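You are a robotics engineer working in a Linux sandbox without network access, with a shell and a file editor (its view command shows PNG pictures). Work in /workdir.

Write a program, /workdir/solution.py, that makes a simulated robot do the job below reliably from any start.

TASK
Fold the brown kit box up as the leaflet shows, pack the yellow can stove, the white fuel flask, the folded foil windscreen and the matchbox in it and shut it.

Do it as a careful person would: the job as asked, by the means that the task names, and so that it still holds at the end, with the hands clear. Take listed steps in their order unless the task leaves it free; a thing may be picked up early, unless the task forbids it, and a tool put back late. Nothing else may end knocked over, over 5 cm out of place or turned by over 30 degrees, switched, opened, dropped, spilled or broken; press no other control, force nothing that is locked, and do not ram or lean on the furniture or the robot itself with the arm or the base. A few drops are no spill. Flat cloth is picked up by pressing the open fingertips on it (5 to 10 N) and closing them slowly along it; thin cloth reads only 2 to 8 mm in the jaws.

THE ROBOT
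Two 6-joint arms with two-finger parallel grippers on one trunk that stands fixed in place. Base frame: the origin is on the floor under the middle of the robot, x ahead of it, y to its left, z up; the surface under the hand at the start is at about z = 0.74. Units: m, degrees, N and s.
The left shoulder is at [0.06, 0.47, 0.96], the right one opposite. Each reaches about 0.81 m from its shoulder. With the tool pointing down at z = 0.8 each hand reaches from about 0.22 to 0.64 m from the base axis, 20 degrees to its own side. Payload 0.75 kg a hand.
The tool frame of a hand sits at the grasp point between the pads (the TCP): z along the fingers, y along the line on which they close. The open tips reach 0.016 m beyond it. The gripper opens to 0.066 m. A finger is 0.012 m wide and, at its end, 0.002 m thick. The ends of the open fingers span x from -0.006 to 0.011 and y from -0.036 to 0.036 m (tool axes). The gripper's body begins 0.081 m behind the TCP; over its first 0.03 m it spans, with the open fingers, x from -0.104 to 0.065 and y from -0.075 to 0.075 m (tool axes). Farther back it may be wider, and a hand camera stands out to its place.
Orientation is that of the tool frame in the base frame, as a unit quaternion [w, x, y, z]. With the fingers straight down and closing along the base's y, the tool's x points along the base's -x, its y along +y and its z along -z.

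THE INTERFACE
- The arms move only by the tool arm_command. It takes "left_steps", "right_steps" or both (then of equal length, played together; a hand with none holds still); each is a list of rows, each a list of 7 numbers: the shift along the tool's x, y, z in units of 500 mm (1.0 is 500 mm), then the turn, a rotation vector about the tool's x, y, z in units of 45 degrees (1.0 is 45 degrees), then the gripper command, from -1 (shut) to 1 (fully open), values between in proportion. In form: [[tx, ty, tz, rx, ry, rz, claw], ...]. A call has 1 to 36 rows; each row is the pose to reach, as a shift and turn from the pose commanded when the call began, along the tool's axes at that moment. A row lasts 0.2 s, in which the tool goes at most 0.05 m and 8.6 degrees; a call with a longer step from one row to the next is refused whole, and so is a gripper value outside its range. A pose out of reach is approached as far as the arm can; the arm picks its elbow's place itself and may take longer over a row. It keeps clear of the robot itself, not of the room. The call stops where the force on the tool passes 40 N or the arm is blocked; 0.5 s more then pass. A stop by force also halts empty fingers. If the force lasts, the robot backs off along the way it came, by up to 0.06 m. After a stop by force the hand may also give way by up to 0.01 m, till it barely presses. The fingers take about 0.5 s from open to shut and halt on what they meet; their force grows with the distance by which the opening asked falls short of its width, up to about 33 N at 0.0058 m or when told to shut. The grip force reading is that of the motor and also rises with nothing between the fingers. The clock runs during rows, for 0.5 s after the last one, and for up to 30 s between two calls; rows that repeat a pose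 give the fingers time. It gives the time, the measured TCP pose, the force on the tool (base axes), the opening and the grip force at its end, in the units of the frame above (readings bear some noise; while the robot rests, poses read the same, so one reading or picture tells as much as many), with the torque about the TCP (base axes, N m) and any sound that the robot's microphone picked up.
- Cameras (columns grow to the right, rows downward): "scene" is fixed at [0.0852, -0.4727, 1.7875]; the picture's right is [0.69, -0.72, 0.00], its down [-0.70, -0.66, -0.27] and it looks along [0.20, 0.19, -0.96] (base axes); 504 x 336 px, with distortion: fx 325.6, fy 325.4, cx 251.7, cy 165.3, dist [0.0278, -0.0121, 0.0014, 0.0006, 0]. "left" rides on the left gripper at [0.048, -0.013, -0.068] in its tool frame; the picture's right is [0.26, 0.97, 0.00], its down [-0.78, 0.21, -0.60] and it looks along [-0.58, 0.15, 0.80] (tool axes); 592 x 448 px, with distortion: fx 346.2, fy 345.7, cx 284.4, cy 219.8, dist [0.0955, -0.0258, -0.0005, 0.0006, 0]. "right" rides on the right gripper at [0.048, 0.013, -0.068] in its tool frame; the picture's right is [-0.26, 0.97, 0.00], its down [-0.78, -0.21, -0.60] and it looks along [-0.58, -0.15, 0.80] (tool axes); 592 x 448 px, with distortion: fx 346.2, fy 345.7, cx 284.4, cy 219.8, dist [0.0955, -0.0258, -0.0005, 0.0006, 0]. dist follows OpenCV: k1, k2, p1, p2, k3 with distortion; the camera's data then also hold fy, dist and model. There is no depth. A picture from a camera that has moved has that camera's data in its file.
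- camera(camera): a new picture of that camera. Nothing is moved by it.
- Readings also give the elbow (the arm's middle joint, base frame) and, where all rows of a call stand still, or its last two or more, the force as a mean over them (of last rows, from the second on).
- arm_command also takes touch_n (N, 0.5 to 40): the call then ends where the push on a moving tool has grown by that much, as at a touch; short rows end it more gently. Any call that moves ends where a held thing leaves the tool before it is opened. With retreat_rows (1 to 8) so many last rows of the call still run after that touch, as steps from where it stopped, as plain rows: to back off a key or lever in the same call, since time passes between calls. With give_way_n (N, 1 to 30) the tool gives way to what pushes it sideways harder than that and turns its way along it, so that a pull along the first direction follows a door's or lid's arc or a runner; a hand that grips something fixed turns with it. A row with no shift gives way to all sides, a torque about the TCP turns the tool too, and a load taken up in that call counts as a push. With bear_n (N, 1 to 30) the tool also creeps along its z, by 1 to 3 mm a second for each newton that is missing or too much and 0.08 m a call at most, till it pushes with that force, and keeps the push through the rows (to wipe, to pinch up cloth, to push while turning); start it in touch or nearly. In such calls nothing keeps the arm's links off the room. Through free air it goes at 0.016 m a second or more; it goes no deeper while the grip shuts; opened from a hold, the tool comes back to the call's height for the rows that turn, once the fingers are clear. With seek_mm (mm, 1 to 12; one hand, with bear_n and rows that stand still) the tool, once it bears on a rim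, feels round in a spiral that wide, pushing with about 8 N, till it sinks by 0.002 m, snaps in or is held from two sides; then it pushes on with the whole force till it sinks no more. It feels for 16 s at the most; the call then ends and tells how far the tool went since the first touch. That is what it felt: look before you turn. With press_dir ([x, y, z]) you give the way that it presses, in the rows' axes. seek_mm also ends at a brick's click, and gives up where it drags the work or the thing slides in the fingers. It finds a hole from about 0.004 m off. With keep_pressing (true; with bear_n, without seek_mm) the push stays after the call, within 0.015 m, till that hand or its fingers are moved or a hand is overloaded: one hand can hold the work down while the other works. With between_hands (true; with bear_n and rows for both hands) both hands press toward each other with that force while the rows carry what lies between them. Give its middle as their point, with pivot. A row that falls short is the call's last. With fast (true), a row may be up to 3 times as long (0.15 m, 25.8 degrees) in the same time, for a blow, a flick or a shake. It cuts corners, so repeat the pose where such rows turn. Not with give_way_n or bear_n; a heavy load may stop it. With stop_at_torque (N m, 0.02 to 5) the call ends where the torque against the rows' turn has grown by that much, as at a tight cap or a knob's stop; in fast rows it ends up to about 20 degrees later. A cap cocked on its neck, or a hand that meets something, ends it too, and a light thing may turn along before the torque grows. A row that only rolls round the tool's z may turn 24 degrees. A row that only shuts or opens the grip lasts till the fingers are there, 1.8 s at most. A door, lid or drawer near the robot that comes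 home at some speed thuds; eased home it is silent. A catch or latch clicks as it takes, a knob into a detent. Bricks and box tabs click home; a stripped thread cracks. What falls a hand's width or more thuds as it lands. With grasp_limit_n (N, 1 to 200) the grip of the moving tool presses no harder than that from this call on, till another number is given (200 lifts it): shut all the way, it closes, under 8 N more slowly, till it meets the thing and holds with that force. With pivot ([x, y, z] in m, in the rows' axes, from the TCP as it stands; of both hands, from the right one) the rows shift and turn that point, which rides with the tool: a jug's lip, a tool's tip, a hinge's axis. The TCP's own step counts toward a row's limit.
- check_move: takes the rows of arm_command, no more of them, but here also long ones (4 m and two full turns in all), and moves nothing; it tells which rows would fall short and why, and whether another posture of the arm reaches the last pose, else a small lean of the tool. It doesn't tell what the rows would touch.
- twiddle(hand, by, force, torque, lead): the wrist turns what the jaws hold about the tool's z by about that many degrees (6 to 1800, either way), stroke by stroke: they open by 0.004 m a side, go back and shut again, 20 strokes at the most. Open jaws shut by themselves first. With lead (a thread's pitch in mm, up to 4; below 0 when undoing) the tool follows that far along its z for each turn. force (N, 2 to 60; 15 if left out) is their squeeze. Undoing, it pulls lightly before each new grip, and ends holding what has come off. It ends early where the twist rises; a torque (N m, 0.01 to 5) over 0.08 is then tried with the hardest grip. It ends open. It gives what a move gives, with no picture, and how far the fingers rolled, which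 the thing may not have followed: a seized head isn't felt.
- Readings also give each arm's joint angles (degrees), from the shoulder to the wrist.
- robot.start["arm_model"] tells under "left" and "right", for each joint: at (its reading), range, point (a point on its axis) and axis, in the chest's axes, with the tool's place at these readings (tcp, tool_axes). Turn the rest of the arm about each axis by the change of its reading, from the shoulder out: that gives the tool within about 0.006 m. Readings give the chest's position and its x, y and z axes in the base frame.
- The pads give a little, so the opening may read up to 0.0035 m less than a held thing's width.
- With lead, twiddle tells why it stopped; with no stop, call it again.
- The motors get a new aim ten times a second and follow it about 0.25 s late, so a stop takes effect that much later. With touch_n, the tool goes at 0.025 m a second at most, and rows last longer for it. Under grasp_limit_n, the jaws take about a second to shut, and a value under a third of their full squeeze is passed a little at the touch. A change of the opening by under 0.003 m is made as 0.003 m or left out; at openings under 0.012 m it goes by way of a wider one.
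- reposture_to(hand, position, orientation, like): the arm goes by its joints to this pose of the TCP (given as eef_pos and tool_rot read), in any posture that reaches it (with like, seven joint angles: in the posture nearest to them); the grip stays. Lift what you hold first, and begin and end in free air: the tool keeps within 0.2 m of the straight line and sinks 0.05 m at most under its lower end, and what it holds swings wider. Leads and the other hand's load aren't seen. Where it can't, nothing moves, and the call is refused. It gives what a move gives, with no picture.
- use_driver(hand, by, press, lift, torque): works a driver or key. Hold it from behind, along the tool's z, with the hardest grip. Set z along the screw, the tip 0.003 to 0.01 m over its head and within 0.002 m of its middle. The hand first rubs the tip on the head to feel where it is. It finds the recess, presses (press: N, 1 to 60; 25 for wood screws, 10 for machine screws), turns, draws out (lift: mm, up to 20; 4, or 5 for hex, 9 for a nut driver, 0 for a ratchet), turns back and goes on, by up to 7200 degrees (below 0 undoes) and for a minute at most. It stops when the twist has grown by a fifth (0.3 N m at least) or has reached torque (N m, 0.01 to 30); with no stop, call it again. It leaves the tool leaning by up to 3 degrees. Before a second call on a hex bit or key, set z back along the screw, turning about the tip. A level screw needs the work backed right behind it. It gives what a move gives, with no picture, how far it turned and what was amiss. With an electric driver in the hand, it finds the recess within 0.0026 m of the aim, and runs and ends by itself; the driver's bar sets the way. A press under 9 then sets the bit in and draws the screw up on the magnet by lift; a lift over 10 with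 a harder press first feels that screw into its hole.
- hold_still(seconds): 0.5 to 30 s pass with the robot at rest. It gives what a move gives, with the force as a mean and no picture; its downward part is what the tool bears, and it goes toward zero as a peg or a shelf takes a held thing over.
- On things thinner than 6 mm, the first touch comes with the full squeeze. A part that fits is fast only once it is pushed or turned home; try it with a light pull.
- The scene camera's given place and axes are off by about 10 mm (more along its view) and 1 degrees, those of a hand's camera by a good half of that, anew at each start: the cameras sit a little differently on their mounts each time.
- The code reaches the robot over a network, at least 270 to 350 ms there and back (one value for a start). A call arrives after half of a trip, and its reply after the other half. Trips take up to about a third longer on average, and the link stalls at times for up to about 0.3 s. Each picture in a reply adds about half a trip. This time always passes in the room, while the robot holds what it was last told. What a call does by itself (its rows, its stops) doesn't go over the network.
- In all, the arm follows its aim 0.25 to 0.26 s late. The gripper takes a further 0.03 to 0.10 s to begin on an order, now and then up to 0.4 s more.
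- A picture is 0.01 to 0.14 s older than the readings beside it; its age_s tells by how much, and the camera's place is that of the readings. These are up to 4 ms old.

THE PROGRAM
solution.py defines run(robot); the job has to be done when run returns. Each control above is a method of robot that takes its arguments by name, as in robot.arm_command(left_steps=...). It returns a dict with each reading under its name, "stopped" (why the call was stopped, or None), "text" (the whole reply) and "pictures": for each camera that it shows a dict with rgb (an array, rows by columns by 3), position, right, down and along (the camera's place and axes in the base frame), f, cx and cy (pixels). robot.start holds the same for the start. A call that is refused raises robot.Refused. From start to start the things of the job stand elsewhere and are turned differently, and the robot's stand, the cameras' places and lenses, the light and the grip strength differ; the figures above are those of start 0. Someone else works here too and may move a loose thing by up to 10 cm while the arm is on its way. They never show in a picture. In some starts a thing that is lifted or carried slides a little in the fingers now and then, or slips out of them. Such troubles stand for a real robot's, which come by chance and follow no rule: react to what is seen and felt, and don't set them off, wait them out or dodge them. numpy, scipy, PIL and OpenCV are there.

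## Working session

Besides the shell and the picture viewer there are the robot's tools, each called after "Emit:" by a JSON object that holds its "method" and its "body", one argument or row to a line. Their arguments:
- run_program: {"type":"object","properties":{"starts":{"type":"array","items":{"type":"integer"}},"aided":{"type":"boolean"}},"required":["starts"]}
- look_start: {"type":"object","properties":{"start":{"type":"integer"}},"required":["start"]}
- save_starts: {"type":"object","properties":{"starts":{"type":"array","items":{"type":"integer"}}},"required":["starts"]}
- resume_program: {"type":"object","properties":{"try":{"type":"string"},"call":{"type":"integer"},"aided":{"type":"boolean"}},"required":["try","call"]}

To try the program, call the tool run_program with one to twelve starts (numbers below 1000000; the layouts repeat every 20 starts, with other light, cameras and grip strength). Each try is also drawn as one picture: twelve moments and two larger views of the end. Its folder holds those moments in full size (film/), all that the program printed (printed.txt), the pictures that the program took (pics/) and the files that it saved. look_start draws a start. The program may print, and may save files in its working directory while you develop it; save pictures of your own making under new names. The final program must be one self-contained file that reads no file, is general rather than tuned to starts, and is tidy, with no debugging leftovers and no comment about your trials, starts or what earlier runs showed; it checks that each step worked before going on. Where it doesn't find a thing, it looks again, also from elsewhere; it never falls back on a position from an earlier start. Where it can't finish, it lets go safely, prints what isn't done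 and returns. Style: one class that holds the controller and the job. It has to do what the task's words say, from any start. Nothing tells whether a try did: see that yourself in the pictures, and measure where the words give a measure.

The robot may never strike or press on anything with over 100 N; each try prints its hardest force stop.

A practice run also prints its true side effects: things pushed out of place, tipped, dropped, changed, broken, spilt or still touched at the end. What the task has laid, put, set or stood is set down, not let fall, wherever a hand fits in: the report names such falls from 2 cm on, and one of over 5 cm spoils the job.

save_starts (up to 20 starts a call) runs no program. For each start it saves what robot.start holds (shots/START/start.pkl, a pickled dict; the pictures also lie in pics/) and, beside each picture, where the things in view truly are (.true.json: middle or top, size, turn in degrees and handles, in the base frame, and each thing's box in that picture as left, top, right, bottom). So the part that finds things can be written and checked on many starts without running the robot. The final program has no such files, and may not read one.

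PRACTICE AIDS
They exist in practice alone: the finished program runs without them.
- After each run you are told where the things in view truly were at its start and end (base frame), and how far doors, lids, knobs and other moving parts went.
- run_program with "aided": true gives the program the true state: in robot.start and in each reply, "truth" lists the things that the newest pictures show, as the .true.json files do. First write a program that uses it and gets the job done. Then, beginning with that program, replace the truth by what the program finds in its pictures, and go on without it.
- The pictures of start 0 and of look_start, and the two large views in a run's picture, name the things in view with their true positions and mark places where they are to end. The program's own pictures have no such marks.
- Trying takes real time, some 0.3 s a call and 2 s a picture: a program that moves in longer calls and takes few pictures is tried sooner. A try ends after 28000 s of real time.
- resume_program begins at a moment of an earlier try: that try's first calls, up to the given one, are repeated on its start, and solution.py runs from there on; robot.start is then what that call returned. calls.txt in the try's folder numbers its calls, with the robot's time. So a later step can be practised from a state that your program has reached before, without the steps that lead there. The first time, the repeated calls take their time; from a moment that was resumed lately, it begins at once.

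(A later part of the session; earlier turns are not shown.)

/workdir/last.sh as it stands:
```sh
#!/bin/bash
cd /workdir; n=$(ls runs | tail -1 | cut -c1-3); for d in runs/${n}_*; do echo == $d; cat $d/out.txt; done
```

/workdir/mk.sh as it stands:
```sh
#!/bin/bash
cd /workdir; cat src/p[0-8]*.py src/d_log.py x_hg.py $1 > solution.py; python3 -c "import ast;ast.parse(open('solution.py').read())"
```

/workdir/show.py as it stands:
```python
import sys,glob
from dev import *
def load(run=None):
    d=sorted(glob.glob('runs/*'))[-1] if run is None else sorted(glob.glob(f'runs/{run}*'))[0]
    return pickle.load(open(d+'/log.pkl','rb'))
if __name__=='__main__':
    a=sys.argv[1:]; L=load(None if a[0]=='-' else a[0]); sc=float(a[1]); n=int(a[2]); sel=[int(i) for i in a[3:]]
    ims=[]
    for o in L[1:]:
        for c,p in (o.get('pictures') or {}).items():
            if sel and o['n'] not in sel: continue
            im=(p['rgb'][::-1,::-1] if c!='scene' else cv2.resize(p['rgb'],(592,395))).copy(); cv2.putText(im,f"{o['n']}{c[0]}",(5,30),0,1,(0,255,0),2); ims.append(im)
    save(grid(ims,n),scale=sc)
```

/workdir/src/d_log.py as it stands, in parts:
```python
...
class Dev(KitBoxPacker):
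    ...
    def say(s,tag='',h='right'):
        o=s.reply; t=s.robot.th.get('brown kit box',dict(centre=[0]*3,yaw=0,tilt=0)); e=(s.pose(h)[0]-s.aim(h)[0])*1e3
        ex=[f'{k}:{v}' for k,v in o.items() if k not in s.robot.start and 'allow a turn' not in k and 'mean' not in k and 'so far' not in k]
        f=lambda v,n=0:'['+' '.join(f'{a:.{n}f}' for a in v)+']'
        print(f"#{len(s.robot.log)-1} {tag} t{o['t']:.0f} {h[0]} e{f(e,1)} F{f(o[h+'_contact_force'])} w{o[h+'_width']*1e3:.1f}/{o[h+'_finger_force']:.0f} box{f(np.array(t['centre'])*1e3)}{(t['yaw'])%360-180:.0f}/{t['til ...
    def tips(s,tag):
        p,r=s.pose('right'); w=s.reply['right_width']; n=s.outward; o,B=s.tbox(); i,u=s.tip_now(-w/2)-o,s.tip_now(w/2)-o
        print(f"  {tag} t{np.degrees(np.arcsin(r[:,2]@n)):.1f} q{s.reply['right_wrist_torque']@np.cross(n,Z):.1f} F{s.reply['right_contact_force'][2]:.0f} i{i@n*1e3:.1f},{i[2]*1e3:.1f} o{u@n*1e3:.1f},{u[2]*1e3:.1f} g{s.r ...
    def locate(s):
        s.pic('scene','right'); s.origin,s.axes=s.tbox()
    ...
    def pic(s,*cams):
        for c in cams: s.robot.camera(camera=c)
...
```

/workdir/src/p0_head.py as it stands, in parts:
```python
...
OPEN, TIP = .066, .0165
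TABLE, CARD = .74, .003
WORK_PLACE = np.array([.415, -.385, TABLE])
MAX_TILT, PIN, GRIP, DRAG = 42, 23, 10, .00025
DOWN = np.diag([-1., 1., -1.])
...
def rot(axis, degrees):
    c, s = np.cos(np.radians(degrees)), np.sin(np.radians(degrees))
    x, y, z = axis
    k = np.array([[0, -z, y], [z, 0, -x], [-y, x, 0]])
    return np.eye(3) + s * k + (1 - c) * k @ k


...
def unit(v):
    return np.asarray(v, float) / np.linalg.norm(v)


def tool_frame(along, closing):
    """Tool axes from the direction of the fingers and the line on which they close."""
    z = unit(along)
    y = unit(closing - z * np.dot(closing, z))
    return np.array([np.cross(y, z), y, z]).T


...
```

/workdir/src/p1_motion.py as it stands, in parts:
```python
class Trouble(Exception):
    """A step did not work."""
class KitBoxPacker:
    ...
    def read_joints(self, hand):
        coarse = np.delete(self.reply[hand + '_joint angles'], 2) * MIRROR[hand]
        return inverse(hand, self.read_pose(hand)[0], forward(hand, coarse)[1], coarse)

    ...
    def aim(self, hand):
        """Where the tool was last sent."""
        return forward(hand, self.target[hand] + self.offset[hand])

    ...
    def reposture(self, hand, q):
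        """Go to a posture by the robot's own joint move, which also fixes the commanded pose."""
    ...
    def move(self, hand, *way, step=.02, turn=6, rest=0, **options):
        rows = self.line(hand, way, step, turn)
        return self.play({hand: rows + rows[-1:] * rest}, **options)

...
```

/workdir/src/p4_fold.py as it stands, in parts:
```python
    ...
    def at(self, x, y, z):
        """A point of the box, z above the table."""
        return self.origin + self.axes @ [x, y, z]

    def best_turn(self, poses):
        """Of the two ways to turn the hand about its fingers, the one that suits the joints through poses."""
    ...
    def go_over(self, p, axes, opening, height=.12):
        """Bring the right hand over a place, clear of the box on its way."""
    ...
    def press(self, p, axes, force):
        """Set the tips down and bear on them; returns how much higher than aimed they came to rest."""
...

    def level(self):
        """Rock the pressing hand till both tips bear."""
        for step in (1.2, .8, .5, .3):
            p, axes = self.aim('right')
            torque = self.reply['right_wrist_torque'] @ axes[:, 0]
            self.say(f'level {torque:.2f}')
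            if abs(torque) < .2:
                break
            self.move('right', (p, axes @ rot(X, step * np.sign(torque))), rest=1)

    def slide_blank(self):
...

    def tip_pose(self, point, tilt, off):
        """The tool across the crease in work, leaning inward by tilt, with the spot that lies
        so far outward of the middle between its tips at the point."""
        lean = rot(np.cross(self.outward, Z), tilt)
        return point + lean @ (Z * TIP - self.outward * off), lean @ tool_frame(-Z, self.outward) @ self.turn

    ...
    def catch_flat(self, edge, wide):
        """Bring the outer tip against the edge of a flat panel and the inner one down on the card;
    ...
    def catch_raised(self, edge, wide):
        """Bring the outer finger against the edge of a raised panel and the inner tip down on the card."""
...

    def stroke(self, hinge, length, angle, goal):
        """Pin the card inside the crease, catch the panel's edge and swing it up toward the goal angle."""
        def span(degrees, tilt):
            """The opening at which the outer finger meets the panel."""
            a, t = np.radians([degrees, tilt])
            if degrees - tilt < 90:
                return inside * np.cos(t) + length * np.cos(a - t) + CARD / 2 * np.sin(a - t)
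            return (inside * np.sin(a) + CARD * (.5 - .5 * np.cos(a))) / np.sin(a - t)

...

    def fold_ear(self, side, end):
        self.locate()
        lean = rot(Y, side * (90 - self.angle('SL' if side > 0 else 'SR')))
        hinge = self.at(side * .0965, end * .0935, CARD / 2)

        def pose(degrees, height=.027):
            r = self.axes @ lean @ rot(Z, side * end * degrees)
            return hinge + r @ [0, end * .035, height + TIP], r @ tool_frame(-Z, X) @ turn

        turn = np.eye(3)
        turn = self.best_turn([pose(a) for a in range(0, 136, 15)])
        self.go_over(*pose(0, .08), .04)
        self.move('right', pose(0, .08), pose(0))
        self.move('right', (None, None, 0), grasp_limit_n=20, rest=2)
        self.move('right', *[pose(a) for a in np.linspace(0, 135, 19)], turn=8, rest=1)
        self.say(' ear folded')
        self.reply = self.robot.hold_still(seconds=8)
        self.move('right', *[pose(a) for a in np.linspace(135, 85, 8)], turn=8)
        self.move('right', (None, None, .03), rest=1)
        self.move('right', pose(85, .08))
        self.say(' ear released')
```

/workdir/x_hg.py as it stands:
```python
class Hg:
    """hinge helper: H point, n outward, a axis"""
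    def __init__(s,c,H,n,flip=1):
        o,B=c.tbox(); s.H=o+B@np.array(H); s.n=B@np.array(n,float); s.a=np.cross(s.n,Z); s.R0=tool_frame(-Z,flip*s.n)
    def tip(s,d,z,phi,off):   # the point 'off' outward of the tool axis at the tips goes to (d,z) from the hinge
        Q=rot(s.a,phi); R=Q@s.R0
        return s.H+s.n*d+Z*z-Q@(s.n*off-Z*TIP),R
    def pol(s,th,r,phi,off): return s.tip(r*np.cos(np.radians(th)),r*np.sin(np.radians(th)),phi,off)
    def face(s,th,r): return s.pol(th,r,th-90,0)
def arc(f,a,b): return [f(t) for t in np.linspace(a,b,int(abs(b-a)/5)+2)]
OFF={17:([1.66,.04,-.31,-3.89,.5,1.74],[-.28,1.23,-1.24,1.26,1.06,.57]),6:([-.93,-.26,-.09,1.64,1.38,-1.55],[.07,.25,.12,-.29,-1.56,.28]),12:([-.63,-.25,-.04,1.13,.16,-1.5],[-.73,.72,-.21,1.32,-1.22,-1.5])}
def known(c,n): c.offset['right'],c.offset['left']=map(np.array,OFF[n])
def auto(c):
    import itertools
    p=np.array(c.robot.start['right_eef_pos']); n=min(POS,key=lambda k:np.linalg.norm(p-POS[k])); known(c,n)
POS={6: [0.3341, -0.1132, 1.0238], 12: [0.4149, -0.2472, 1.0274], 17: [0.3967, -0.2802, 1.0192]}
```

```bash
cd /workdir; ./last.sh | cut -c1-170
```

```text
== runs/039_start12
#7 level -0.58 t10 r e[-1.3 -0.1 0.1] F[-3 -1 13] w65.7/0 box[474 -259 741]-23/0  
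#8 level 0.65 t11 r e[-1.3 -0.0 0.5] F[4 3 11] w66.0/0 box[474 -259 741]-23/0  
#9 level -0.45 t12 r e[-1.0 0.3 -0.1] F[-9 -5 16] w65.7/0 box[474 -259 741]-23/0  
#10 level 0.66 t14 r e[-1.1 0.6 0.4] F[4 3 14] w66.0/0 box[474 -259 741]-23/0  
#12 slid t19 r e[0.5 8.6 0.2] F[6 6 9] w65.1/0 box[442 -359 742]-16/0  
#19 level -0.52 t29 r e[-3.3 -1.3 -0.0] F[0 0 14] w65.7/0 box[441 -360 741]-16/0  
#20 level 0.63 t30 r e[-3.3 -1.4 0.4] F[1 1 12] w66.0/0 box[441 -360 741]-16/0  
#21 level -0.41 t32 r e[-2.8 -1.0 -0.1] F[-11 -2 15] w65.7/0 box[442 -360 741]-16/0  
#22 level 0.60 t33 r e[-2.5 -0.9 0.1] F[0 1 12] w66.0/0 box[442 -360 741]-16/0  
#24 slid t37 r e[0.1 7.5 0.4] F[6 5 7] w65.1/0 box[434 -381 741]-14/0  
#31 level -0.72 t47 r e[-3.9 -0.4 -0.1] F[-3 -1 17] w65.7/0 box[433 -382 741]-14/0  
#32 level 0.68 t48 r e[-3.9 -0.4 0.3] F[2 0 16] w66.0/0 box[433 -382 741]-14/0  
#33 level 0.41 t49 r e[-3.8 -0.2 -0.1] F[-9 -1 16] w66.0/0 box[433 -382 741]-14/0  
#34 level -0.68 t51 r e[-3.5 -0.1 -0.3] F[-13 -2 23] w65.7/0 box[433 -382 741]-14/0  
#36 slid t54 r e[2.0 5.9 0.3] F[7 4 6] w65.4/0 box[432 -384 741]-13/0  
#45 level -0.63 t67 r e[-1.9 0.0 0.1] F[-4 -1 18] w65.7/0 box[431 -384 741]-13/0  
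#46 level 0.67 t68 r e[-1.9 0.0 0.5] F[3 2 16] w66.0/0 box[431 -384 741]-13/0  
#47 level 0.37 t70 r e[-1.7 0.1 0.2] F[-8 -1 14] w66.0/0 box[431 -384 741]-13/0  
#48 level -0.50 t71 r e[-1.4 0.2 0.0] F[-9 -2 19] w66.0/0 box[431 -384 741]-13/0  
#50 slid t74 r e[1.1 2.2 0.5] F[7 2 3] w65.7/0 box[428 -387 741]-13/0  
#72  to 0 tilt 0 w 58 t111 r e[0.3 -0.5 -0.2] F[11 1 22] w57.3/9 box[422 -387 741]-12/0 SL=2 
#73  to 25 tilt 22 w 58 t116 r e[-5.7 0.5 -1.6] F[3 1 28] w51.6/0 box[422 -387 741]-13/0  
#93  to 0 tilt 0 w 59 t150 r e[0.5 -0.4 -0.1] F[10 2 22] w58.2/9 box[409 -390 741]-12/0 SL=5 
#94  to 27 tilt 22 w 58 t154 r e[-4.0 0.3 -0.1] F[9 3 24] w56.7/8 box[409 -390 741]-12/0 SL=28 
#95  to 46 tilt 40 w 57 t158 r e[-1.7 0.7 0.1] F[-0 -2 31] w50.7/7 box[409 -390 741]-12/0 SL=43 
#98  released t174 r e[-3.9 1.6 -6.5] F[-1 1 -4] w66.0/0 box[410 -390 742]-12/0 SL=21 
#110  to 46 tilt 19 w 61 t190 r e[-3.7 -1.4 -0.2] F[6 1 16] w58.8/6 box[407 -391 741]-11/0 SL=45 
#111  to 71 tilt 39 w 57 t192 r e[-0.3 -2.1 -0.0] F[2 -2 20] w49.2/2 box[404 -391 741]-11/0 SL=62 
#114  released t207 r e[-1.0 -0.8 -6.5] F[0 1 -5] w66.0/0 box[404 -391 742]-11/0 SL=34 
#126  to 64 tilt 21 w 55 t224 r e[-7.5 -1.7 -1.7] F[0 2 21] w47.4/1 box[402 -390 741]-11/0 SL=76 
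#139  to 77 tilt 26 w 51 t244 r e[-7.1 -0.8 -0.7] F[-7 0 22] w44.4/2 box[368 -390 741]-9/0 SL=84 
#140  to 111 tilt 42 w 35 t246 r e[-4.2 1.0 0.9] F[-6 -4 33] w28.2/0 box[368 -390 741]-9/0 SL=110 
#141  to 144 tilt 42 w 14 t249 r e[0.1 1.0 1.6] F[-0 -4 27] w9.3/6 box[368 -390 741]-9/0 SL=134 
#144  released t264 r e[-1.1 -0.4 -4.6] F[0 0 -5] w65.7/0 box[368 -390 742]-9/0 SL=79 
#154 level -0.68 t278 r e[-2.1 -0.0 0.0] F[-6 -0 20] w65.7/0 box[368 -390 741]-9/0  
#155 level 0.77 t280 r e[-2.1 0.1 0.4] F[0 1 19] w65.7/0 box[368 -390 741]-9/0  
#156 level 0.53 t281 r e[-2.1 0.2 0.1] F[-7 -1 16] w65.7/0 box[368 -390 741]-9/0  
#157 level -0.65 t282 r e[-1.9 0.1 0.0] F[-9 -2 18] w65.7/0 box[368 -390 741]-9/0  
#159 slid t286 r e[-5.2 -2.0 0.1] F[-14 2 21] w65.4/0 box[423 -386 741]-7/0  
#167 level -0.53 t297 r e[-1.7 -0.9 0.0] F[-6 -1 16] w65.4/0 box[425 -386 741]-7/0  
#168 level 0.64 t298 r e[-1.7 -0.8 0.4] F[3 2 15] w66.0/0 box[425 -386 741]-7/0  
#169 level 0.35 t300 r e[-1.6 -0.6 0.1] F[-3 -1 13] w65.7/0 box[425 -386 741]-7/0  
#170 level 0.43 t301 r e[-1.5 -0.6 0.0] F[-8 -2 15] w65.7/0 box[425 -386 741]-7/0  
#172 slid t304 r e[2.4 -2.4 0.2] F[8 0 2] w65.7/0 box[415 -386 741]-6/0  
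#179 level -0.48 t314 r e[-3.4 -1.1 -0.0] F[-4 -1 16] w65.7/0 box[414 -386 741]-6/0  
#180 level 0.74 t315 r e[-3.5 -1.3 0.4] F[0 0 18] w65.7/0 box[414 -386 741]-6/0  
#181 level 0.50 t316 r e[-3.4 -1.1 0.0] F[-6 -2 16] w65.7/0 box[414 -386 741]-6/0  
#182 level -0.57 t318 r e[-3.2 -1.1 -0.1] F[-9 -2 19] w65.7/0 box[414 -386 741]-6/0  
#184 slid t321 r e[-5.6 -5.6 -0.1] F[-16 -4 28] w66.0/0 box[424 -384 741]-5/0  
#192 level -0.53 t332 r e[-2.5 0.6 -0.0] F[-1 -1 16] w65.4/0 box[425 -384 741]-5/0  
#193 level 0.65 t334 r e[-2.5 0.4 0.4] F[1 1 15] w65.7/0 box[425 -384 741]-5/0  
#194 level 0.29 t335 r e[-2.5 0.5 0.3] F[-5 -1 10] w65.4/0 box[425 -384 741]-5/0  
#195 level -0.54 t336 r e[-2.3 0.6 0.0] F[-7 -1 16] w65.7/0 box[425 -384 741]-5/0  
#197 slid t339 r e[3.1 1.6 0.2] F[8 2 3] w65.4/0 box[419 -385 741]-5/0  
#217  to 0 tilt 0 w 58 t375 r e[0.1 0.4 0.5] F[-9 -4 26] w57.3/8 box[424 -386 741]-6/0 SR=3 
#218  to 25 tilt 22 w 58 t379 r e[5.5 -0.6 0.5] F[-8 -4 28] w56.1/10 box[424 -386 741]-6/0 SR=26 
#219  to 45 tilt 40 w 57 t384 r e[5.7 -1.1 -0.1] F[-6 -2 26] w49.8/5 box[425 -386 741]-6/0 SR=40 
#222  released t397 r e[4.7 1.1 1.0] F[-1 -1 -6] w65.4/0 box[428 -387 742]-6/0 SR=16 
#235  to 40 tilt 20 w 62 t415 r e[6.6 0.1 0.4] F[-6 -2 28] w62.1/10 box[429 -387 741]-6/0 SR=39 
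#236  to 65 tilt 40 w 58 t418 r e[7.2 -0.5 -0.0] F[-8 -1 34] w53.7/8 box[429 -387 741]-6/0 SR=60 
#239  released t431 r e[5.5 0.6 1.2] F[-2 0 -5] w66.0/0 box[433 -388 742]-7/0 SR=32 
#254  to 62 tilt 22 w 56 t451 r e[10.5 -0.5 -1.1] F[-4 -2 27] w47.4/0 box[434 -388 741]-7/0 SR=74 
#268  to 71 tilt 26 w 49 t474 r e[9.4 -1.1 -0.8] F[-3 -1 22] w41.4/0 box[451 -393 741]-9/0 SR=85 
#283  to 77 tilt 28 w 44 t497 r e[9.8 -0.7 -0.6] F[-2 -1 21] w36.6/0 box[467 -399 741]-11/0 SR=97 
#299  to 82 tilt 17 w 36 t523 r e[6.7 -0.3 -0.2] F[-4 -1 24] w31.5/1 box[492 -410 741]-15/0  
#300  to 111 tilt 42 w 30 t526 r e[12.0 -2.0 -0.0] F[-5 -1 29] w24.0/0 box[491 -410 741]-15/0 SR=122 
#301  to 140 tilt 42 w 11 t528 r e[0.0 0.0 0.0] F[1 1 2] w4.2/3 box[500 -413 741]-16/0 SR=124 stopped in row 6 (right hand): the force on the tool passed its limit at 40 
#304  released t543 r e[2.9 0.1 2.5] F[0 -1 -5] w66.0/0 box[504 -417 742]-16/0 SR=70 
#320  to 108 tilt 42 w 38 t569 r e[12.7 -2.2 -0.3] F[-6 1 29] w31.5/0 box[504 -417 741]-16/0 SR=125 
#321  to 146 tilt 42 w 15 t571 r e[0.0 0.0 0.0] F[6 0 4] w12.0/4 box[505 -417 741]-16/0 SR=141 eRF=-13 eRB=-14 stopped in row 6 (right hand): the force on the tool passed
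#324  released t586 r e[2.3 -2.1 3.0] F[-0 1 -5] w66.0/0 box[507 -419 742]-16/0 SR=80 
#332 level 0.51 t597 r e[0.1 0.4 0.1] F[3 2 16] w66.0/0 box[507 -419 741]-16/0  
#333 level -0.64 t599 r e[0.1 0.4 0.6] F[-8 -1 16] w65.7/0 box[507 -419 741]-16/0  
#334 level -0.45 t600 r e[-0.0 0.3 0.1] F[4 0 12] w65.7/0 box[507 -419 741]-16/0  
#335 level 0.53 t601 r e[-0.3 0.4 0.1] F[7 1 11] w66.0/0 box[507 -419 741]-16/0  
#337 slid t605 r e[2.0 -5.4 -0.1] F[8 -2 4] w65.7/0 box[438 -396 741]-13/0  
#345 level -0.37 t617 r e[-0.7 -1.4 0.1] F[-5 -1 15] w65.7/0 box[438 -396 741]-13/0  
#346 level 0.62 t618 r e[-1.0 -1.6 0.5] F[2 1 14] w66.0/0 box[438 -396 741]-13/0  
#347 level 0.37 t619 r e[-0.9 -1.4 0.3] F[-8 -2 14] w66.0/0 box[438 -396 741]-13/0  
#348 level -0.49 t621 r e[-0.7 -1.1 0.1] F[-8 -2 15] w65.7/0 box[438 -396 741]-13/0  
#350 slid t624 r e[2.3 -4.3 0.0] F[8 -2 2] w66.0/0 box[430 -390 741]-13/0  
#357 level 0.56 t634 r e[-1.0 -1.4 -0.1] F[4 1 17] w65.7/0 box[430 -390 741]-13/0  
#358 level -0.72 t636 r e[-0.3 -0.8 0.9] F[-10 -2 20] w65.7/0 box[430 -390 741]-13/0  
#359 level -0.52 t637 r e[-0.4 -0.9 0.4] F[1 -0 16] w65.4/0 box[430 -390 741]-13/0  
#360 level 0.05 t638 r e[-0.6 -1.4 0.0] F[3 -0 11] w65.7/0 box[430 -390 741]-13/0  
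#361 slid t640 r e[3.8 -4.5 0.5] F[10 -1 5] w66.0/0 box[429 -389 741]-13/0  
#369 level -0.08 t652 r e[-0.9 -2.5 -0.1] F[0 1 15] w65.7/0 box[428 -389 741]-13/0  
#370 slid t654 r e[3.2 -4.3 0.2] F[8 -1 4] w65.7/0 box[426 -388 741]-12/0  
#379  ear folded t672 r e[-0.7 0.8 -2.6] F[-8 -2 2] w1.8/25 box[430 -394 743]-9/1 SL=77 eLF=131 
#383  ear released t687 r e[-3.0 1.2 -6.1] F[-0 0 -5] w30.0/0 box[428 -396 742]-8/0 eLF=77 
#390  ear folded t704 r e[-0.1 -1.4 -3.0] F[-10 -1 3] w2.1/22 box[433 -392 742]-11/0 eLB=133 
#394  ear released t718 r e[-3.0 -0.2 -5.9] F[0 0 -5] w30.0/0 box[432 -390 742]-11/0 eLB=79 
#401  ear folded t734 r e[0.3 -0.3 -2.0] F[6 0 -2] w1.8/26 box[424 -381 741]-7/0 eRB=130 
#405  ear released t749 r e[1.4 -1.5 -1.3] F[-0 0 -6] w30.0/0 box[424 -381 742]-7/0 eRB=77 
#412  ear folded t765 r e[-1.6 -0.8 -2.0] F[4 4 -4] w2.1/22 box[415 -389 742]-10/0 eRF=132 
#416  ear released t780 r e[-0.0 2.2 -1.6] F[2 2 -4] w30.0/0 box[417 -388 742]-11/0 eRF=78 
#420 end t783 r e[0.0 -0.7 -2.0] F[0 2 -4] w66.0/0 box[417 -388 742]-11/0  
```

```bash
cd /workdir
python3 - <<'E'
s=open('src/p4_fold.py').read()
a=s.index("    def level(self"); b=s.index("    def tip_pose")
s=s[:a]+'''    def slide_blank(self, tolerance=.018):
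        """Drag the box to the work place, by its floor and its lid in turn."""
        spots = np.array([[0, .06, CARD + TIP], [0, -.25, CARD + TIP]])
        for _ in range(6):
            self.locate()
            shifts = [WORK_PLACE + spot - self.at(*spot) for spot in spots]
            if max(map(np.linalg.norm, shifts)) < tolerance:
                return
            i = int(np.argmax(np.linalg.norm(shifts, axis=1)))
            p, shift = self.at(*spots[i]), shifts[i]
            turn = np.degrees(np.arcsin(np.clip(-shift @ self.axes[:, 0] / (spots[i] - spots[1 - i])[1], -.6, .6)))
            axes = DOWN @ self.best_turn([(p, DOWN)])
            self.go_over(p, axes, 0)
            goal = p + shift + unit(shift) * .006 + Z * self.press(p, axes, 12)
            self.move('right', (goal, rot(Z, turn) @ axes), step=.012, turn=3, rest=1)
            self.say('slid')
            self.move('right', (self.pose('right')[0], None, None, np.zeros(3)), (goal + Z * .1,))

'''+s[b:]
a=s.index("    def stroke(self"); b=s.index("    def fold_ear")
s=s[:a]+'''    def stroke(self, hinge, length, angle, goal, flat):
        """Pin the card inside the crease, catch the panel's edge and swing it up toward the goal angle."""
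        def span(degrees, tilt):
            """The opening at which the outer finger meets the panel."""
            a, t = np.radians([degrees, tilt])
            if degrees - tilt < 90:
                return inside * np.cos(t) + length * np.cos(a - t) + CARD / 2 * np.sin(a - t)
            return (inside * np.sin(a) + CARD * (.5 - .5 * np.cos(a))) / np.sin(a - t)

        inside = 0
        reach = max(span(min(angle, 90), 0), .004)
        inside = .006 if flat else min(OPEN - .002 - reach, .82 * length)
        wide, edge = reach + inside, hinge + self.outward * reach
        self.turn = np.eye(3)
        self.turn = self.best_turn([self.tip_pose(edge, t, 0) for t in range(0, MAX_TILT + 1, 6)])
        self.go_over(*self.tip_pose(edge + self.outward * .007, 0, wide / 2), wide)
        tilt = self.catch_flat(edge, wide) if flat else self.catch_raised(edge, wide)
        for _ in range(3):
            self.move('right', (*self.tip_pose(self.pin, tilt, .0005 - wide / 2), wide - .006), grasp_limit_n=GRIP, rest=3)
            if self.reply['right_finger_force'] > 3 or inside < .007 or angle > 40:
                break
            inside, wide = inside - .005, wide - .005
        if angle < 40:
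            inside += np.clip(self.reply['right_width'] + .001 - wide, -.005, 0)
        wide = reach + inside
        self.tips('closed')
        way = [(0, t, wide) for t in np.arange(tilt + .5, .5, .5)] if flat else []
        steepest = min(MAX_TILT, np.degrees(np.arcsin(min(.55 * length / inside, 1))))
        goal = min(goal, 90 + steepest + np.degrees(np.arcsin(min((inside * np.cos(np.radians(steepest)) - CARD) / length, 1))))
        up_the_finger = length * np.sin(np.radians(angle))
        for degrees in np.linspace(angle, goal, int((goal - angle) / 5) + 2)[1:]:
            x, z = inside + length * np.cos(np.radians(degrees)), length * np.sin(np.radians(degrees))
            rolling = np.degrees(np.arctan2(z, x) - np.arcsin(min(up_the_finger / np.hypot(x, z), 1)))
            if rolling > steepest and degrees - steepest < 45:
                break
            tilt = min(max(tilt, rolling if degrees - tilt < 52 else 0, degrees - 65), steepest)
            way.append((degrees, tilt, span(degrees, tilt)))
        push = self.push['right']
        for part in np.array_split(way, 3 if flat else (len(way) + 7) // 8):
            rows = []
            for angle, tilt, wide in part:
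                firm = np.interp(angle - tilt, [40, 60], [1, 0])
                pin = self.pin + self.outward * DRAG * tilt * firm
                rows.append((*self.tip_pose(pin, tilt, .0005 - wide / 2), wide - .005 - .003 * firm, push * (.6 + .4 * firm)))
            self.move('right', *rows, turn=2 if flat else 4, rest=1, grasp_limit_n=GRIP if angle < 110 else 20)
            self.say(f' to {angle:.0f} tilt {tilt:.0f} w {wide*1e3:.0f}')
            if flat and self.reply['right_finger_force'] < 1.5:
                return self.move('right', (self.pose('right')[0] + Z * .06, None, None, np.zeros(3)))
        self.reply = self.robot.hold_still(seconds=8)
        wide = self.reply['right_width']
        self.move('right', *[(*self.tip_pose(self.pin, tilt * (1 - s), -w / 2), w, -Z * 6)
                             for s, w in zip(np.linspace(0, 1, 12), np.linspace(wide, OPEN, 12))][1:], turn=4)
        self.move('right', (*self.tip_pose(self.pin + Z * .005, 0, -OPEN / 2), None, np.zeros(3)),
                  self.tip_pose(self.pin + Z * .01 + self.outward * .004, 0, -OPEN / 2),
                  self.tip_pose(self.pin + Z * .1 + self.outward * .004, 0, -OPEN / 2))
        self.say(' released')

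    def fold_up(self, name, crease, outward, length, rest, goal, lead=0):
        """Fold the panel of that length up from the crease, stroke by stroke, till it rests at that angle."""
        for _ in range(10):
            self.slide_blank(.03)
            angle = self.angle(name)
            if angle > rest:
                return
            self.outward = self.axes @ outward
            self.stroke(self.at(*crease, 0), length, max(angle, 0) + lead, goal, angle < 7 and not lead)
        raise Trouble(f'the {name} does not stay up')

'''+s[b:]
open('src/p4_fold.py','w').write(s)
E
cat > e10.py <<'E'
def job(c):
    known(c,12); h='right'; c.tips=lambda t:None
    c.reposture(h,c.read_joints(h)); c.locate()
    c.slide_blank()
    c.fold_up('T+I',(0,.153),Y,.053,85,178)
    c.go_over(c.at(0,.08,.16),c.axes@tool_frame(-Z,-Y),OPEN); c.pic('right','scene'); c.say('creased')
    c.fold_up('F',(0,.0965),Y,.059,45,97,lead=5)
    c.go_over(c.at(0,.08,.16),c.axes@tool_frame(-Z,-Y),OPEN); c.pic('right','scene'); c.say('end')
E
./mk.sh e10.py
```

```text
(no output)
```

Emit:
{"method": "resume_program", "body": {
  "try": "039_start12",
  "call": 420,
  "aided": true
}}

```text
start 12: the program ran to its end; ended at 1209 s after 203 calls; force stops 5, the hardest at 47 N; side effects: none; picture: runs/040_start12/film.png
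truly, at the start (base frame, m): brown kit box middle [0.474, -0.259, 0.741], turned 157.0 degrees; yellow can stove middle [0.599, 0.075, 0.772], turned -105.0 degrees; brown kit box inside top [0.473, -0.261, 0.743], turned 157.0 degrees; white fuel flask middle [0.501, 0.06, 0.761], turned -105.0 degrees; folded foil windscreen middle [0.419, 0.083, 0.758], turned -105.0 degrees; matchbox middle [0.576, -0.007, 0.757], turned -15.0 degrees; brown kit box right side middle [0.36, -0.212, 0.741], turned to 0.0 degrees (shut 90.0, open 0.0); brown kit box back wall middle [0.426, -0.373, 0.741], turned to -0.0 degrees (shut 90.0, open 0.0); brown kit box right back ear middle [0.313, -0.325, 0.741], turned to 0.0 degrees (shut 90.0, open 0.0); brown kit box front wall middle [0.521, -0.146, 0.741], turned to -0.0 degrees (shut 90.0, open 0.0); brown kit box right front ear middle [0.408, -0.099, 0.741], turned to -0.0 degrees (shut 90.0, open 0.0); kit goods board middle [0.506, 0.059, 0.75], turned -105.0 degrees; brown kit box wall top middle [0.533, -0.118, 0.741], turned to -0.0 degrees (shut 90.0, open 0.0); brown kit box left side middle [0.587, -0.307, 0.741], turned to 0.0 degrees (shut 90.0, open 0.0); brown kit box inner wall middle [0.544, -0.091, 0.741], turned to -0.0 degrees (shut 90.0, open 0.0); brown kit box left back ear middle [0.539, -0.42, 0.741], turned to 0.0 degrees (shut 90.0, open 0.0)
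truly, at the end (base frame, m): brown kit box middle [0.421, -0.411, 0.742], turned 177.0 degrees; yellow can stove middle [0.599, 0.075, 0.772], turned -105.0 degrees; brown kit box inside top [0.421, -0.413, 0.743], turned 177.0 degrees; white fuel flask middle [0.501, 0.06, 0.761], turned -105.0 degrees; folded foil windscreen middle [0.419, 0.083, 0.758], turned -105.0 degrees; matchbox middle [0.576, -0.007, 0.757], turned -15.0 degrees; brown kit box inner wall middle [0.427, -0.29, 0.805], turned to 82.1 degrees (shut 90.0, open 0.0); brown kit box wall top middle [0.427, -0.276, 0.782], turned to 1.1 degrees (shut 90.0, open 0.0); brown kit box front wall middle [0.426, -0.296, 0.761], turned to 46.3 degrees (shut 90.0, open 0.0); brown kit box right front ear middle [0.35, -0.309, 0.774], turned to 78.0 degrees (shut 90.0, open 0.0); brown kit box left front ear middle [0.502, -0.315, 0.775], turned to 77.3 degrees (shut 90.0, open 0.0); brown kit box right side middle [0.318, -0.406, 0.767], turned to 75.3 degrees (shut 90.0, open 0.0); brown kit box left side middle [0.524, -0.416, 0.767], turned to 74.6 degrees (shut 90.0, open 0.0); brown kit box left back ear middle [0.492, -0.514, 0.775], turned to 77.9 degrees (shut 90.0, open 0.0); brown kit box right back ear middle [0.341, -0.508, 0.774], turned to 76.4 degrees (shut 90.0, open 0.0); brown kit box back wall middle [0.415, -0.534, 0.742], turned to -0.0 degrees (shut 90.0, open 0.0)
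truly, parts that move: brown kit box right side turns from 90 (shut) to 0 (open) degrees: 0 at the start, 0 to 141 on the way, 75.3 at the end; brown kit box back wall turns from 90 (shut) to 0 (open) degrees: -0 at the start, -0.4 to 0.3 on the way, -0 at the end; brown kit box right back ear turns from 90 (shut) to 0 (open) degrees: 0 at the start, -13.5 to 130.7 on the way, 76.4 at the end; brown kit box front wall turns from 90 (shut) to 0 (open) degrees: -0 at the start, -0.1 to 82.9 on the way, 46.3 at the end; brown kit box right front ear turns from 90 (shut) to 0 (open) degrees: -0 at the start, -13.3 to 132.1 on the way, 78 at the end; brown kit box wall top turns from 90 (shut) to 0 (open) degrees: -0 at the start, -0 to 12.6 on the way, 1.1 at the end; brown kit box left side turns from 90 (shut) to 0 (open) degrees: 0 at the start, 0 to 134.4 on the way, 74.6 at the end; brown kit box inner wall turns from 90 (shut) to 0 (open) degrees: -0 at the start, -0 to 144.1 on the way, 82.1 at the end
```

```bash
cd /workdir; ./last.sh | cut -c1-170
```

```text
== runs/040_start12
#10 slid t798 r e[-7.3 -6.0 0.1] F[-14 2 22] w0.0/20 box[444 -391 742]-6/0 SR=80 SL=78 eRB=77 eLB=78 
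#19 slid t812 r e[1.6 -3.1 -0.1] F[8 0 3] w0.0/21 box[423 -387 741]-3/0 eRF=78 eLF=77 
#42  to 0 tilt 0 w 59 t850 r e[-0.5 -0.4 -0.1] F[5 4 22] w57.6/8 box[422 -393 742]-3/0 T=2 
#43  to 25 tilt 22 w 58 t854 r e[-1.1 -4.9 -0.4] F[5 3 24] w56.7/9 box[422 -393 742]-3/0 T=13 I=12 
#44  to 44 tilt 40 w 57 t857 r e[-0.2 -6.3 -0.3] F[-6 -3 38] w52.5/4 box[422 -393 742]-3/0 T=8 I=34 
#47  released t871 r e[2.0 -1.4 0.9] F[0 -1 -5] w65.7/0 box[422 -395 742]-3/0 I=18 
#58  to 43 tilt 19 w 62 t886 r e[-3.5 -1.4 -0.2] F[3 2 12] w55.8/4 box[422 -400 742]-3/0 I=33 
#59  to 67 tilt 39 w 58 t889 r e[-2.5 -1.5 -0.7] F[-2 0 24] w50.4/3 box[422 -400 742]-3/0 T=11 I=49 
#62  released t904 r e[1.1 -1.2 -5.7] F[1 -2 -5] w66.0/0 box[421 -406 742]-3/0 I=22 
#72  to 47 tilt 19 w 61 t918 r e[-2.4 -2.8 -0.1] F[2 3 11] w54.9/4 box[420 -411 742]-3/0 T=6 I=41 
#73  to 71 tilt 38 w 56 t920 r e[-0.9 -2.8 -0.3] F[-0 -1 24] w48.9/0 box[420 -411 742]-3/0 T=10 I=57 
#76  released t935 r e[-0.5 -1.3 -4.1] F[-0 -1 -5] w65.7/0 box[419 -417 742]-3/0 I=32 
#83 slid t946 r e[-4.7 -9.9 -0.1] F[2 -7 7] w0.0/13 box[423 -397 742]-3/0  
#96  to 72 tilt 29 w 53 t968 r e[-2.4 -7.9 -1.3] F[-5 -5 30] w43.5/0 box[424 -401 742]-3/0 T=12 I=73 
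#97  to 106 tilt 42 w 35 t970 r e[-1.0 0.5 -0.4] F[2 2 21] w27.9/0 box[424 -401 742]-3/0 I=102 
#98  to 140 tilt 42 w 12 t973 r e[-1.1 4.5 1.6] F[0 5 20] w8.4/8 box[424 -401 742]-3/0 T=2 I=144 
#101  released t987 r e[0.9 0.5 -2.5] F[-1 -1 -5] w65.7/0 box[424 -406 742]-3/0 I=86 
#107 creased t996 r e[-1.5 -0.8 -3.1] F[8 4 -1] w65.7/0 box[424 -406 742]-3/0  
#118  to 29 tilt 22 w 63 t1019 r e[-1.0 -2.0 0.0] F[4 1 16] w57.6/4 box[423 -412 741]-3/0 F=18 I=92 
#119  to 49 tilt 40 w 62 t1022 r e[-0.0 -6.6 -1.1] F[-3 -3 27] w54.3/0 box[423 -412 742]-3/0 F=7 T=4 I=111 
#122  released t1036 r e[-0.5 -2.0 -4.6] F[-0 -0 -4] w64.8/0 box[422 -414 742]-3/0 F=3 T=2 I=86 
#130 slid t1047 r e[3.7 -12.2 0.1] F[-5 -9 12] w0.0/13 box[420 -391 741]-2/0  
#141  to 33 tilt 23 w 63 t1065 r e[-1.9 -2.7 -0.1] F[1 1 16] w58.5/3 box[420 -398 741]-2/0 F=21 T=3 I=89 
#142  to 53 tilt 41 w 62 t1068 r e[-0.8 -7.3 0.4] F[-8 -6 33] w57.9/10 box[420 -398 741]-2/0 F=38 T=4 I=95 
#145  released t1083 r e[1.3 -0.1 -5.4] F[1 -0 -5] w65.4/0 box[419 -399 742]-2/0 F=14 T=2 I=86 
#156  to 44 tilt 21 w 62 t1100 r e[-1.7 -2.1 -0.6] F[3 2 17] w56.7/4 box[419 -405 741]-2/0 F=36 
#157  to 63 tilt 38 w 60 t1103 r e[-1.0 -4.4 -0.3] F[-1 -1 30] w54.9/10 box[419 -405 741]-2/0 F=53 
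#160  released t1118 r e[0.2 -0.9 -2.2] F[-1 1 -4] w65.4/0 box[418 -407 742]-3/0 F=22 
#171  to 50 tilt 20 w 62 t1133 r e[-1.5 -2.1 -0.2] F[2 0 17] w54.9/4 box[418 -411 742]-3/0 F=47 
#172  to 74 tilt 39 w 58 t1136 r e[-0.2 -3.6 -0.4] F[-1 -0 28] w51.0/7 box[418 -411 741]-3/0 F=66 SR=76 SL=75 eRF=82 eLF=82 
#175  released t1151 r e[0.8 -0.1 -1.9] F[-0 -1 -5] w65.4/0 box[417 -417 742]-3/0 F=36 eRF=78 eLF=77 
#182 slid t1162 r e[-4.3 -9.5 -0.1] F[3 -7 8] w0.0/12 box[422 -398 742]-3/0  
#193  to 69 tilt 16 w 55 t1181 r e[-1.8 -1.7 -0.4] F[2 2 13] w49.2/2 box[421 -402 741]-2/0 F=66 eRF=82 eLF=82 
#194  to 97 tilt 32 w 42 t1184 r e[-1.4 3.7 0.4] F[-3 3 14] w36.9/0 box[421 -409 741]-3/0 F=83 I=82 eRF=87 eLF=88 
#197  released t1199 r e[-0.1 0.8 -4.0] F[-0 -0 -5] w66.0/0 box[421 -411 742]-3/0 F=46 eRF=78 eLF=77 
#203 end t1207 r e[-0.7 -2.6 -2.8] F[7 4 -1] w66.0/0 box[421 -411 742]-3/0  
```

```bash
cd /workdir
tail -3 runs/040_start12/calls.txt; python3 show.py - 0.9 2 105 201 202
```

```text
621 1207.4 s arm_command
622 1207.8 s camera
623 1208.3 s camera
```

View /workdir/runs/040_start12/film.png

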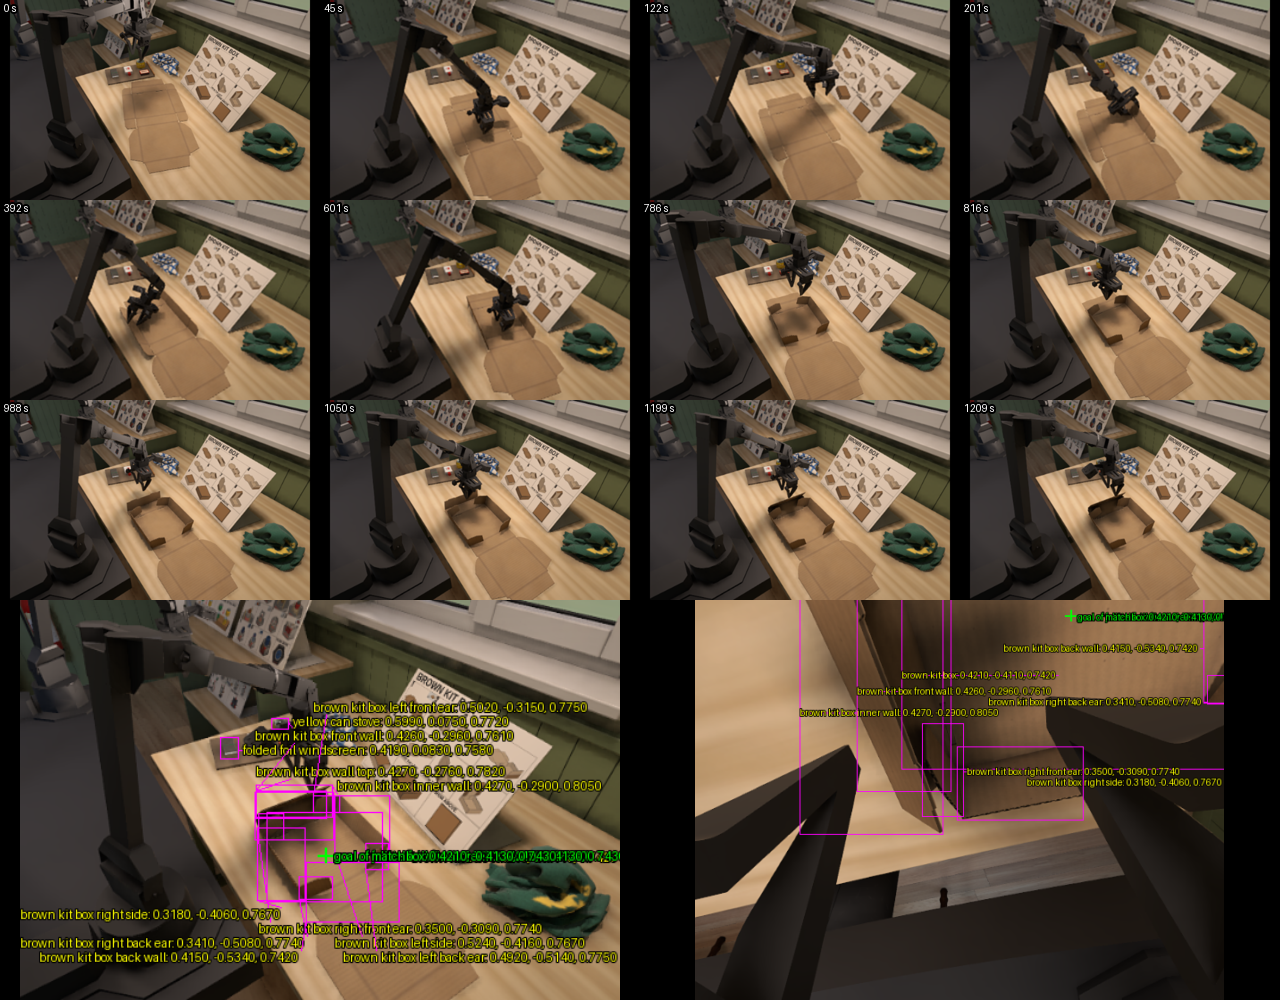

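```bash
cd /workdir; cat > src/p5_front.py <<'E'

    def roll_front(self):
        """Press the inner wall over the ears and down with one finger, then squeeze it against the front wall."""
        def ray(degrees):
            return self.outward * np.cos(np.radians(degrees)) + Z * np.sin(np.radians(degrees))

        def pose(wall, inner, above=0):
            top = hinge + .053 * ray(wall) + .0065 * ray(wall + np.interp(inner, [150, 270], [0, 80]))
            spot = top + .042 * ray(inner) + (CARD / 2 + above) * ray(inner - 90)
            behind = (hinge + .057 * ray(wall) - spot) @ self.outward + CARD
            wide = min(behind + np.interp(inner, [185, 225], [.02, .001]), OPEN)
            return (*self.tip_pose(spot, np.interp(inner, [150, 200], [-20, 0]), -wide / 2), wide)

        self.locate()
        self.outward, hinge = self.axes[:, 1], self.at(0, .0965, CARD / 2)
        wall, inner = self.angle('F'), self.angle('F+T+I')
        way = [(np.interp(a, [inner, 180, 205, 230, 255], [wall, 65, 74, 84, 90]), a) for a in np.linspace(inner, 265, 20)]
        self.turn = np.eye(3)
        self.turn = self.best_turn([pose(*step)[:2] for step in way])
        self.go_over(*pose(wall, inner, .015), height=.15)
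        self.move('right', pose(wall, inner, .015))
        for part in np.array_split(way, 5):
            self.move('right', *[pose(*step) for step in part], step=.006, turn=4, rest=1, grasp_limit_n=200)
            self.say(f' to {part[-1].round()}')
            self.pic('right')
        self.move('right', (None, None, 0), rest=4)
        self.say(' squeezed')
        self.pic('right')
        self.move('right', (None, None, .04), rest=2)
        self.say(' opened')
        self.move('right', (self.aim('right')[0] + Z * .1,))
E
cat > e10.py <<'E'
def job(c):
    known(c,12); h='right'; c.tips=lambda t:None
    c.reposture(h,c.read_joints(h))
    c.roll_front()
    c.go_over(c.at(0,.08,.16),c.axes@tool_frame(-Z,-Y),OPEN); c.pic('right','scene'); c.say('end')
E
./mk.sh e10.py
```

```text
(no output)
```

Emit:
{"method": "resume_program", "body": {
  "try": "040_start12",
  "call": 623,
  "aided": true
}}

```text
start 12: the program ran to its end; ended at 1250 s after 25 calls; force stops 4, the hardest at 56 N; side effects: none; picture: runs/041_start12/film.png
truly, at the start (base frame, m): brown kit box middle [0.474, -0.259, 0.741], turned 157.0 degrees; yellow can stove middle [0.599, 0.075, 0.772], turned -105.0 degrees; brown kit box inside top [0.473, -0.261, 0.743], turned 157.0 degrees; white fuel flask middle [0.501, 0.06, 0.761], turned -105.0 degrees; folded foil windscreen middle [0.419, 0.083, 0.758], turned -105.0 degrees; matchbox middle [0.576, -0.007, 0.757], turned -15.0 degrees; brown kit box right side middle [0.36, -0.212, 0.741], turned to 0.0 degrees (shut 90.0, open 0.0); brown kit box back wall middle [0.426, -0.373, 0.741], turned to -0.0 degrees (shut 90.0, open 0.0); brown kit box right back ear middle [0.313, -0.325, 0.741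], turned to 0.0 degrees (shut 90.0, open 0.0); brown kit box front wall middle [0.521, -0.146, 0.741], turned to -0.0 degrees (shut 90.0, open 0.0); brown kit box right front ear middle [0.408, -0.099, 0.741], turned to -0.0 degrees (shut 90.0, open 0.0); kit goods board middle [0.506, 0.059, 0.75], turned -105.0 degrees; brown kit box wall top middle [0.533, -0.118, 0.741], turned to -0.0 degrees (shut 90.0, open 0.0); brown kit box left side middle [0.587, -0.307, 0.741], turned to 0.0 degrees (shut 90.0, open 0.0); brown kit box inner wall middle [0.544, -0.091, 0.741], turned to -0.0 degrees (shut 90.0, open 0.0); brown kit box left back ear middle [0.539, -0.42, 0.741], turned to 0.0 degrees (shut 90.0, open 0.0)
truly, at the end (base frame, m): brown kit box middle [0.422, -0.425, 0.742], turned 177.0 degrees; yellow can stove middle [0.599, 0.075, 0.772], turned -105.0 degrees; brown kit box inside top [0.422, -0.427, 0.743], turned 177.0 degrees; white fuel flask middle [0.501, 0.06, 0.761], turned -105.0 degrees; folded foil windscreen middle [0.419, 0.083, 0.758], turned -105.0 degrees; matchbox middle [0.576, -0.007, 0.757], turned -15.0 degrees; brown kit box inner wall middle [0.429, -0.306, 0.804], turned to 86.3 degrees (shut 90.0, open 0.0); brown kit box wall top middle [0.429, -0.29, 0.783], turned to 1.7 degrees (shut 90.0, open 0.0); brown kit box front wall middle [0.428, -0.31, 0.761], turned to 46.4 degrees (shut 90.0, open 0.0); brown kit box right front ear middle [0.353, -0.322, 0.774], turned to 77.9 degrees (shut 90.0, open 0.0); brown kit box left front ear middle [0.503, -0.328, 0.774], turned to 74.7 degrees (shut 90.0, open 0.0); brown kit box right side middle [0.32, -0.42, 0.768], turned to 77.2 degrees (shut 90.0, open 0.0); brown kit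 box left side middle [0.525, -0.431, 0.767], turned to 76.1 degrees (shut 90.0, open 0.0); brown kit box right back ear middle [0.343, -0.521, 0.774], turned to 76.4 degrees (shut 90.0, open 0.0); brown kit box left back ear middle [0.492, -0.528, 0.774], turned to 77.9 degrees (shut 90.0, open 0.0); brown kit box back wall middle [0.416, -0.548, 0.742], turned to -0.0 degrees (shut 90.0, open 0.0)
truly, parts that move: brown kit box right side turns from 90 (shut) to 0 (open) degrees: 0 at the start, 0 to 79.6 on the way, 77.2 at the end; brown kit box back wall turns from 90 (shut) to 0 (open) degrees: -0 at the start, -0 to -0 on the way, -0 at the end; brown kit box right back ear turns from 90 (shut) to 0 (open) degrees: 0 at the start, 0 to 77.1 on the way, 76.4 at the end; brown kit box front wall turns from 90 (shut) to 0 (open) degrees: -0 at the start, -0.1 to 82.9 on the way, 46.4 at the end; brown kit box right front ear turns from 90 (shut) to 0 (open) degrees: -0 at the start, -0 to 88.1 on the way, 77.9 at the end; brown kit box wall top turns from 90 (shut) to 0 (open) degrees: -0 at the start, -0 to 12.6 on the way, 1.7 at the end; brown kit box left side turns from 90 (shut) to 0 (open) degrees: 0 at the start, 0 to 78 on the way, 76.1 at the end; brown kit box inner wall turns from 90 (shut) to 0 (open) degrees: -0 at the start, -0 to 144.1 on the way, 86.3 at the end
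```

```bash
cd /workdir; ./last.sh | cut -c1-250
```

```text
== runs/041_start12
#7  to [ 54. 151.] t1222 r e[-0.7 1.3 -3.1] F[7 6 -2] w57.6/0 box[421 -415 741]-3/0 F=48 T=2 I=101 SR=75 SL=75 eRF=78 eLF=77 eRB=76 eLB=78 
#9  to [ 65. 179.] t1225 r e[-0.5 7.3 9.9] F[-0 4 17] w66.0/0 box[421 -416 741]-3/0 F=57 eRF=88 eLF=90 
#11  to [ 75. 208.] t1228 r e[0.0 0.0 0.0] F[-2 -0 2] w53.4/0 box[421 -416 741]-3/0 F=54 I=104 eRF=86 eLF=87 stopped in row 5 (right hand): the force on the tool passed its limit at 56 N (the readings are from after the stop); the commanded pose is n
#13  to [ 86. 236.] t1230 r e[0.0 0.0 0.0] F[1 0 2] w46.8/2 box[421 -416 741]-3/0 F=50 I=105 SR=77 SL=76 eRF=80 eLF=82 stopped in row 8 (right hand): the force on the tool passed its limit at 48 N (the readings are from after the stop); the commanded
#15  to [ 90. 265.] t1234 r e[0.0 0.0 0.0] F[-2 -0 2] w29.4/0 box[422 -417 741]-3/0 F=40 I=107 SL=78 eRF=78 eLF=72 stopped in row 8 (right hand): the force on the tool passed its limit at 40 N (the readings are from after the stop); the commanded pos
#17  squeezed t1236 r e[1.8 0.2 1.0] F[0 1 -3] w0.0/19 box[422 -417 742]-3/0 I=89 
#19  opened t1238 r e[2.2 0.3 1.3] F[2 0 -2] w39.9/0 box[423 -425 741]-3/0 F=47 I=99 SL=76 eLF=75 
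#25 end t1248 r e[0.0 0.0 0.0] F[1 0 3] w66.0/0 box[422 -425 742]-3/0 I=86 
```

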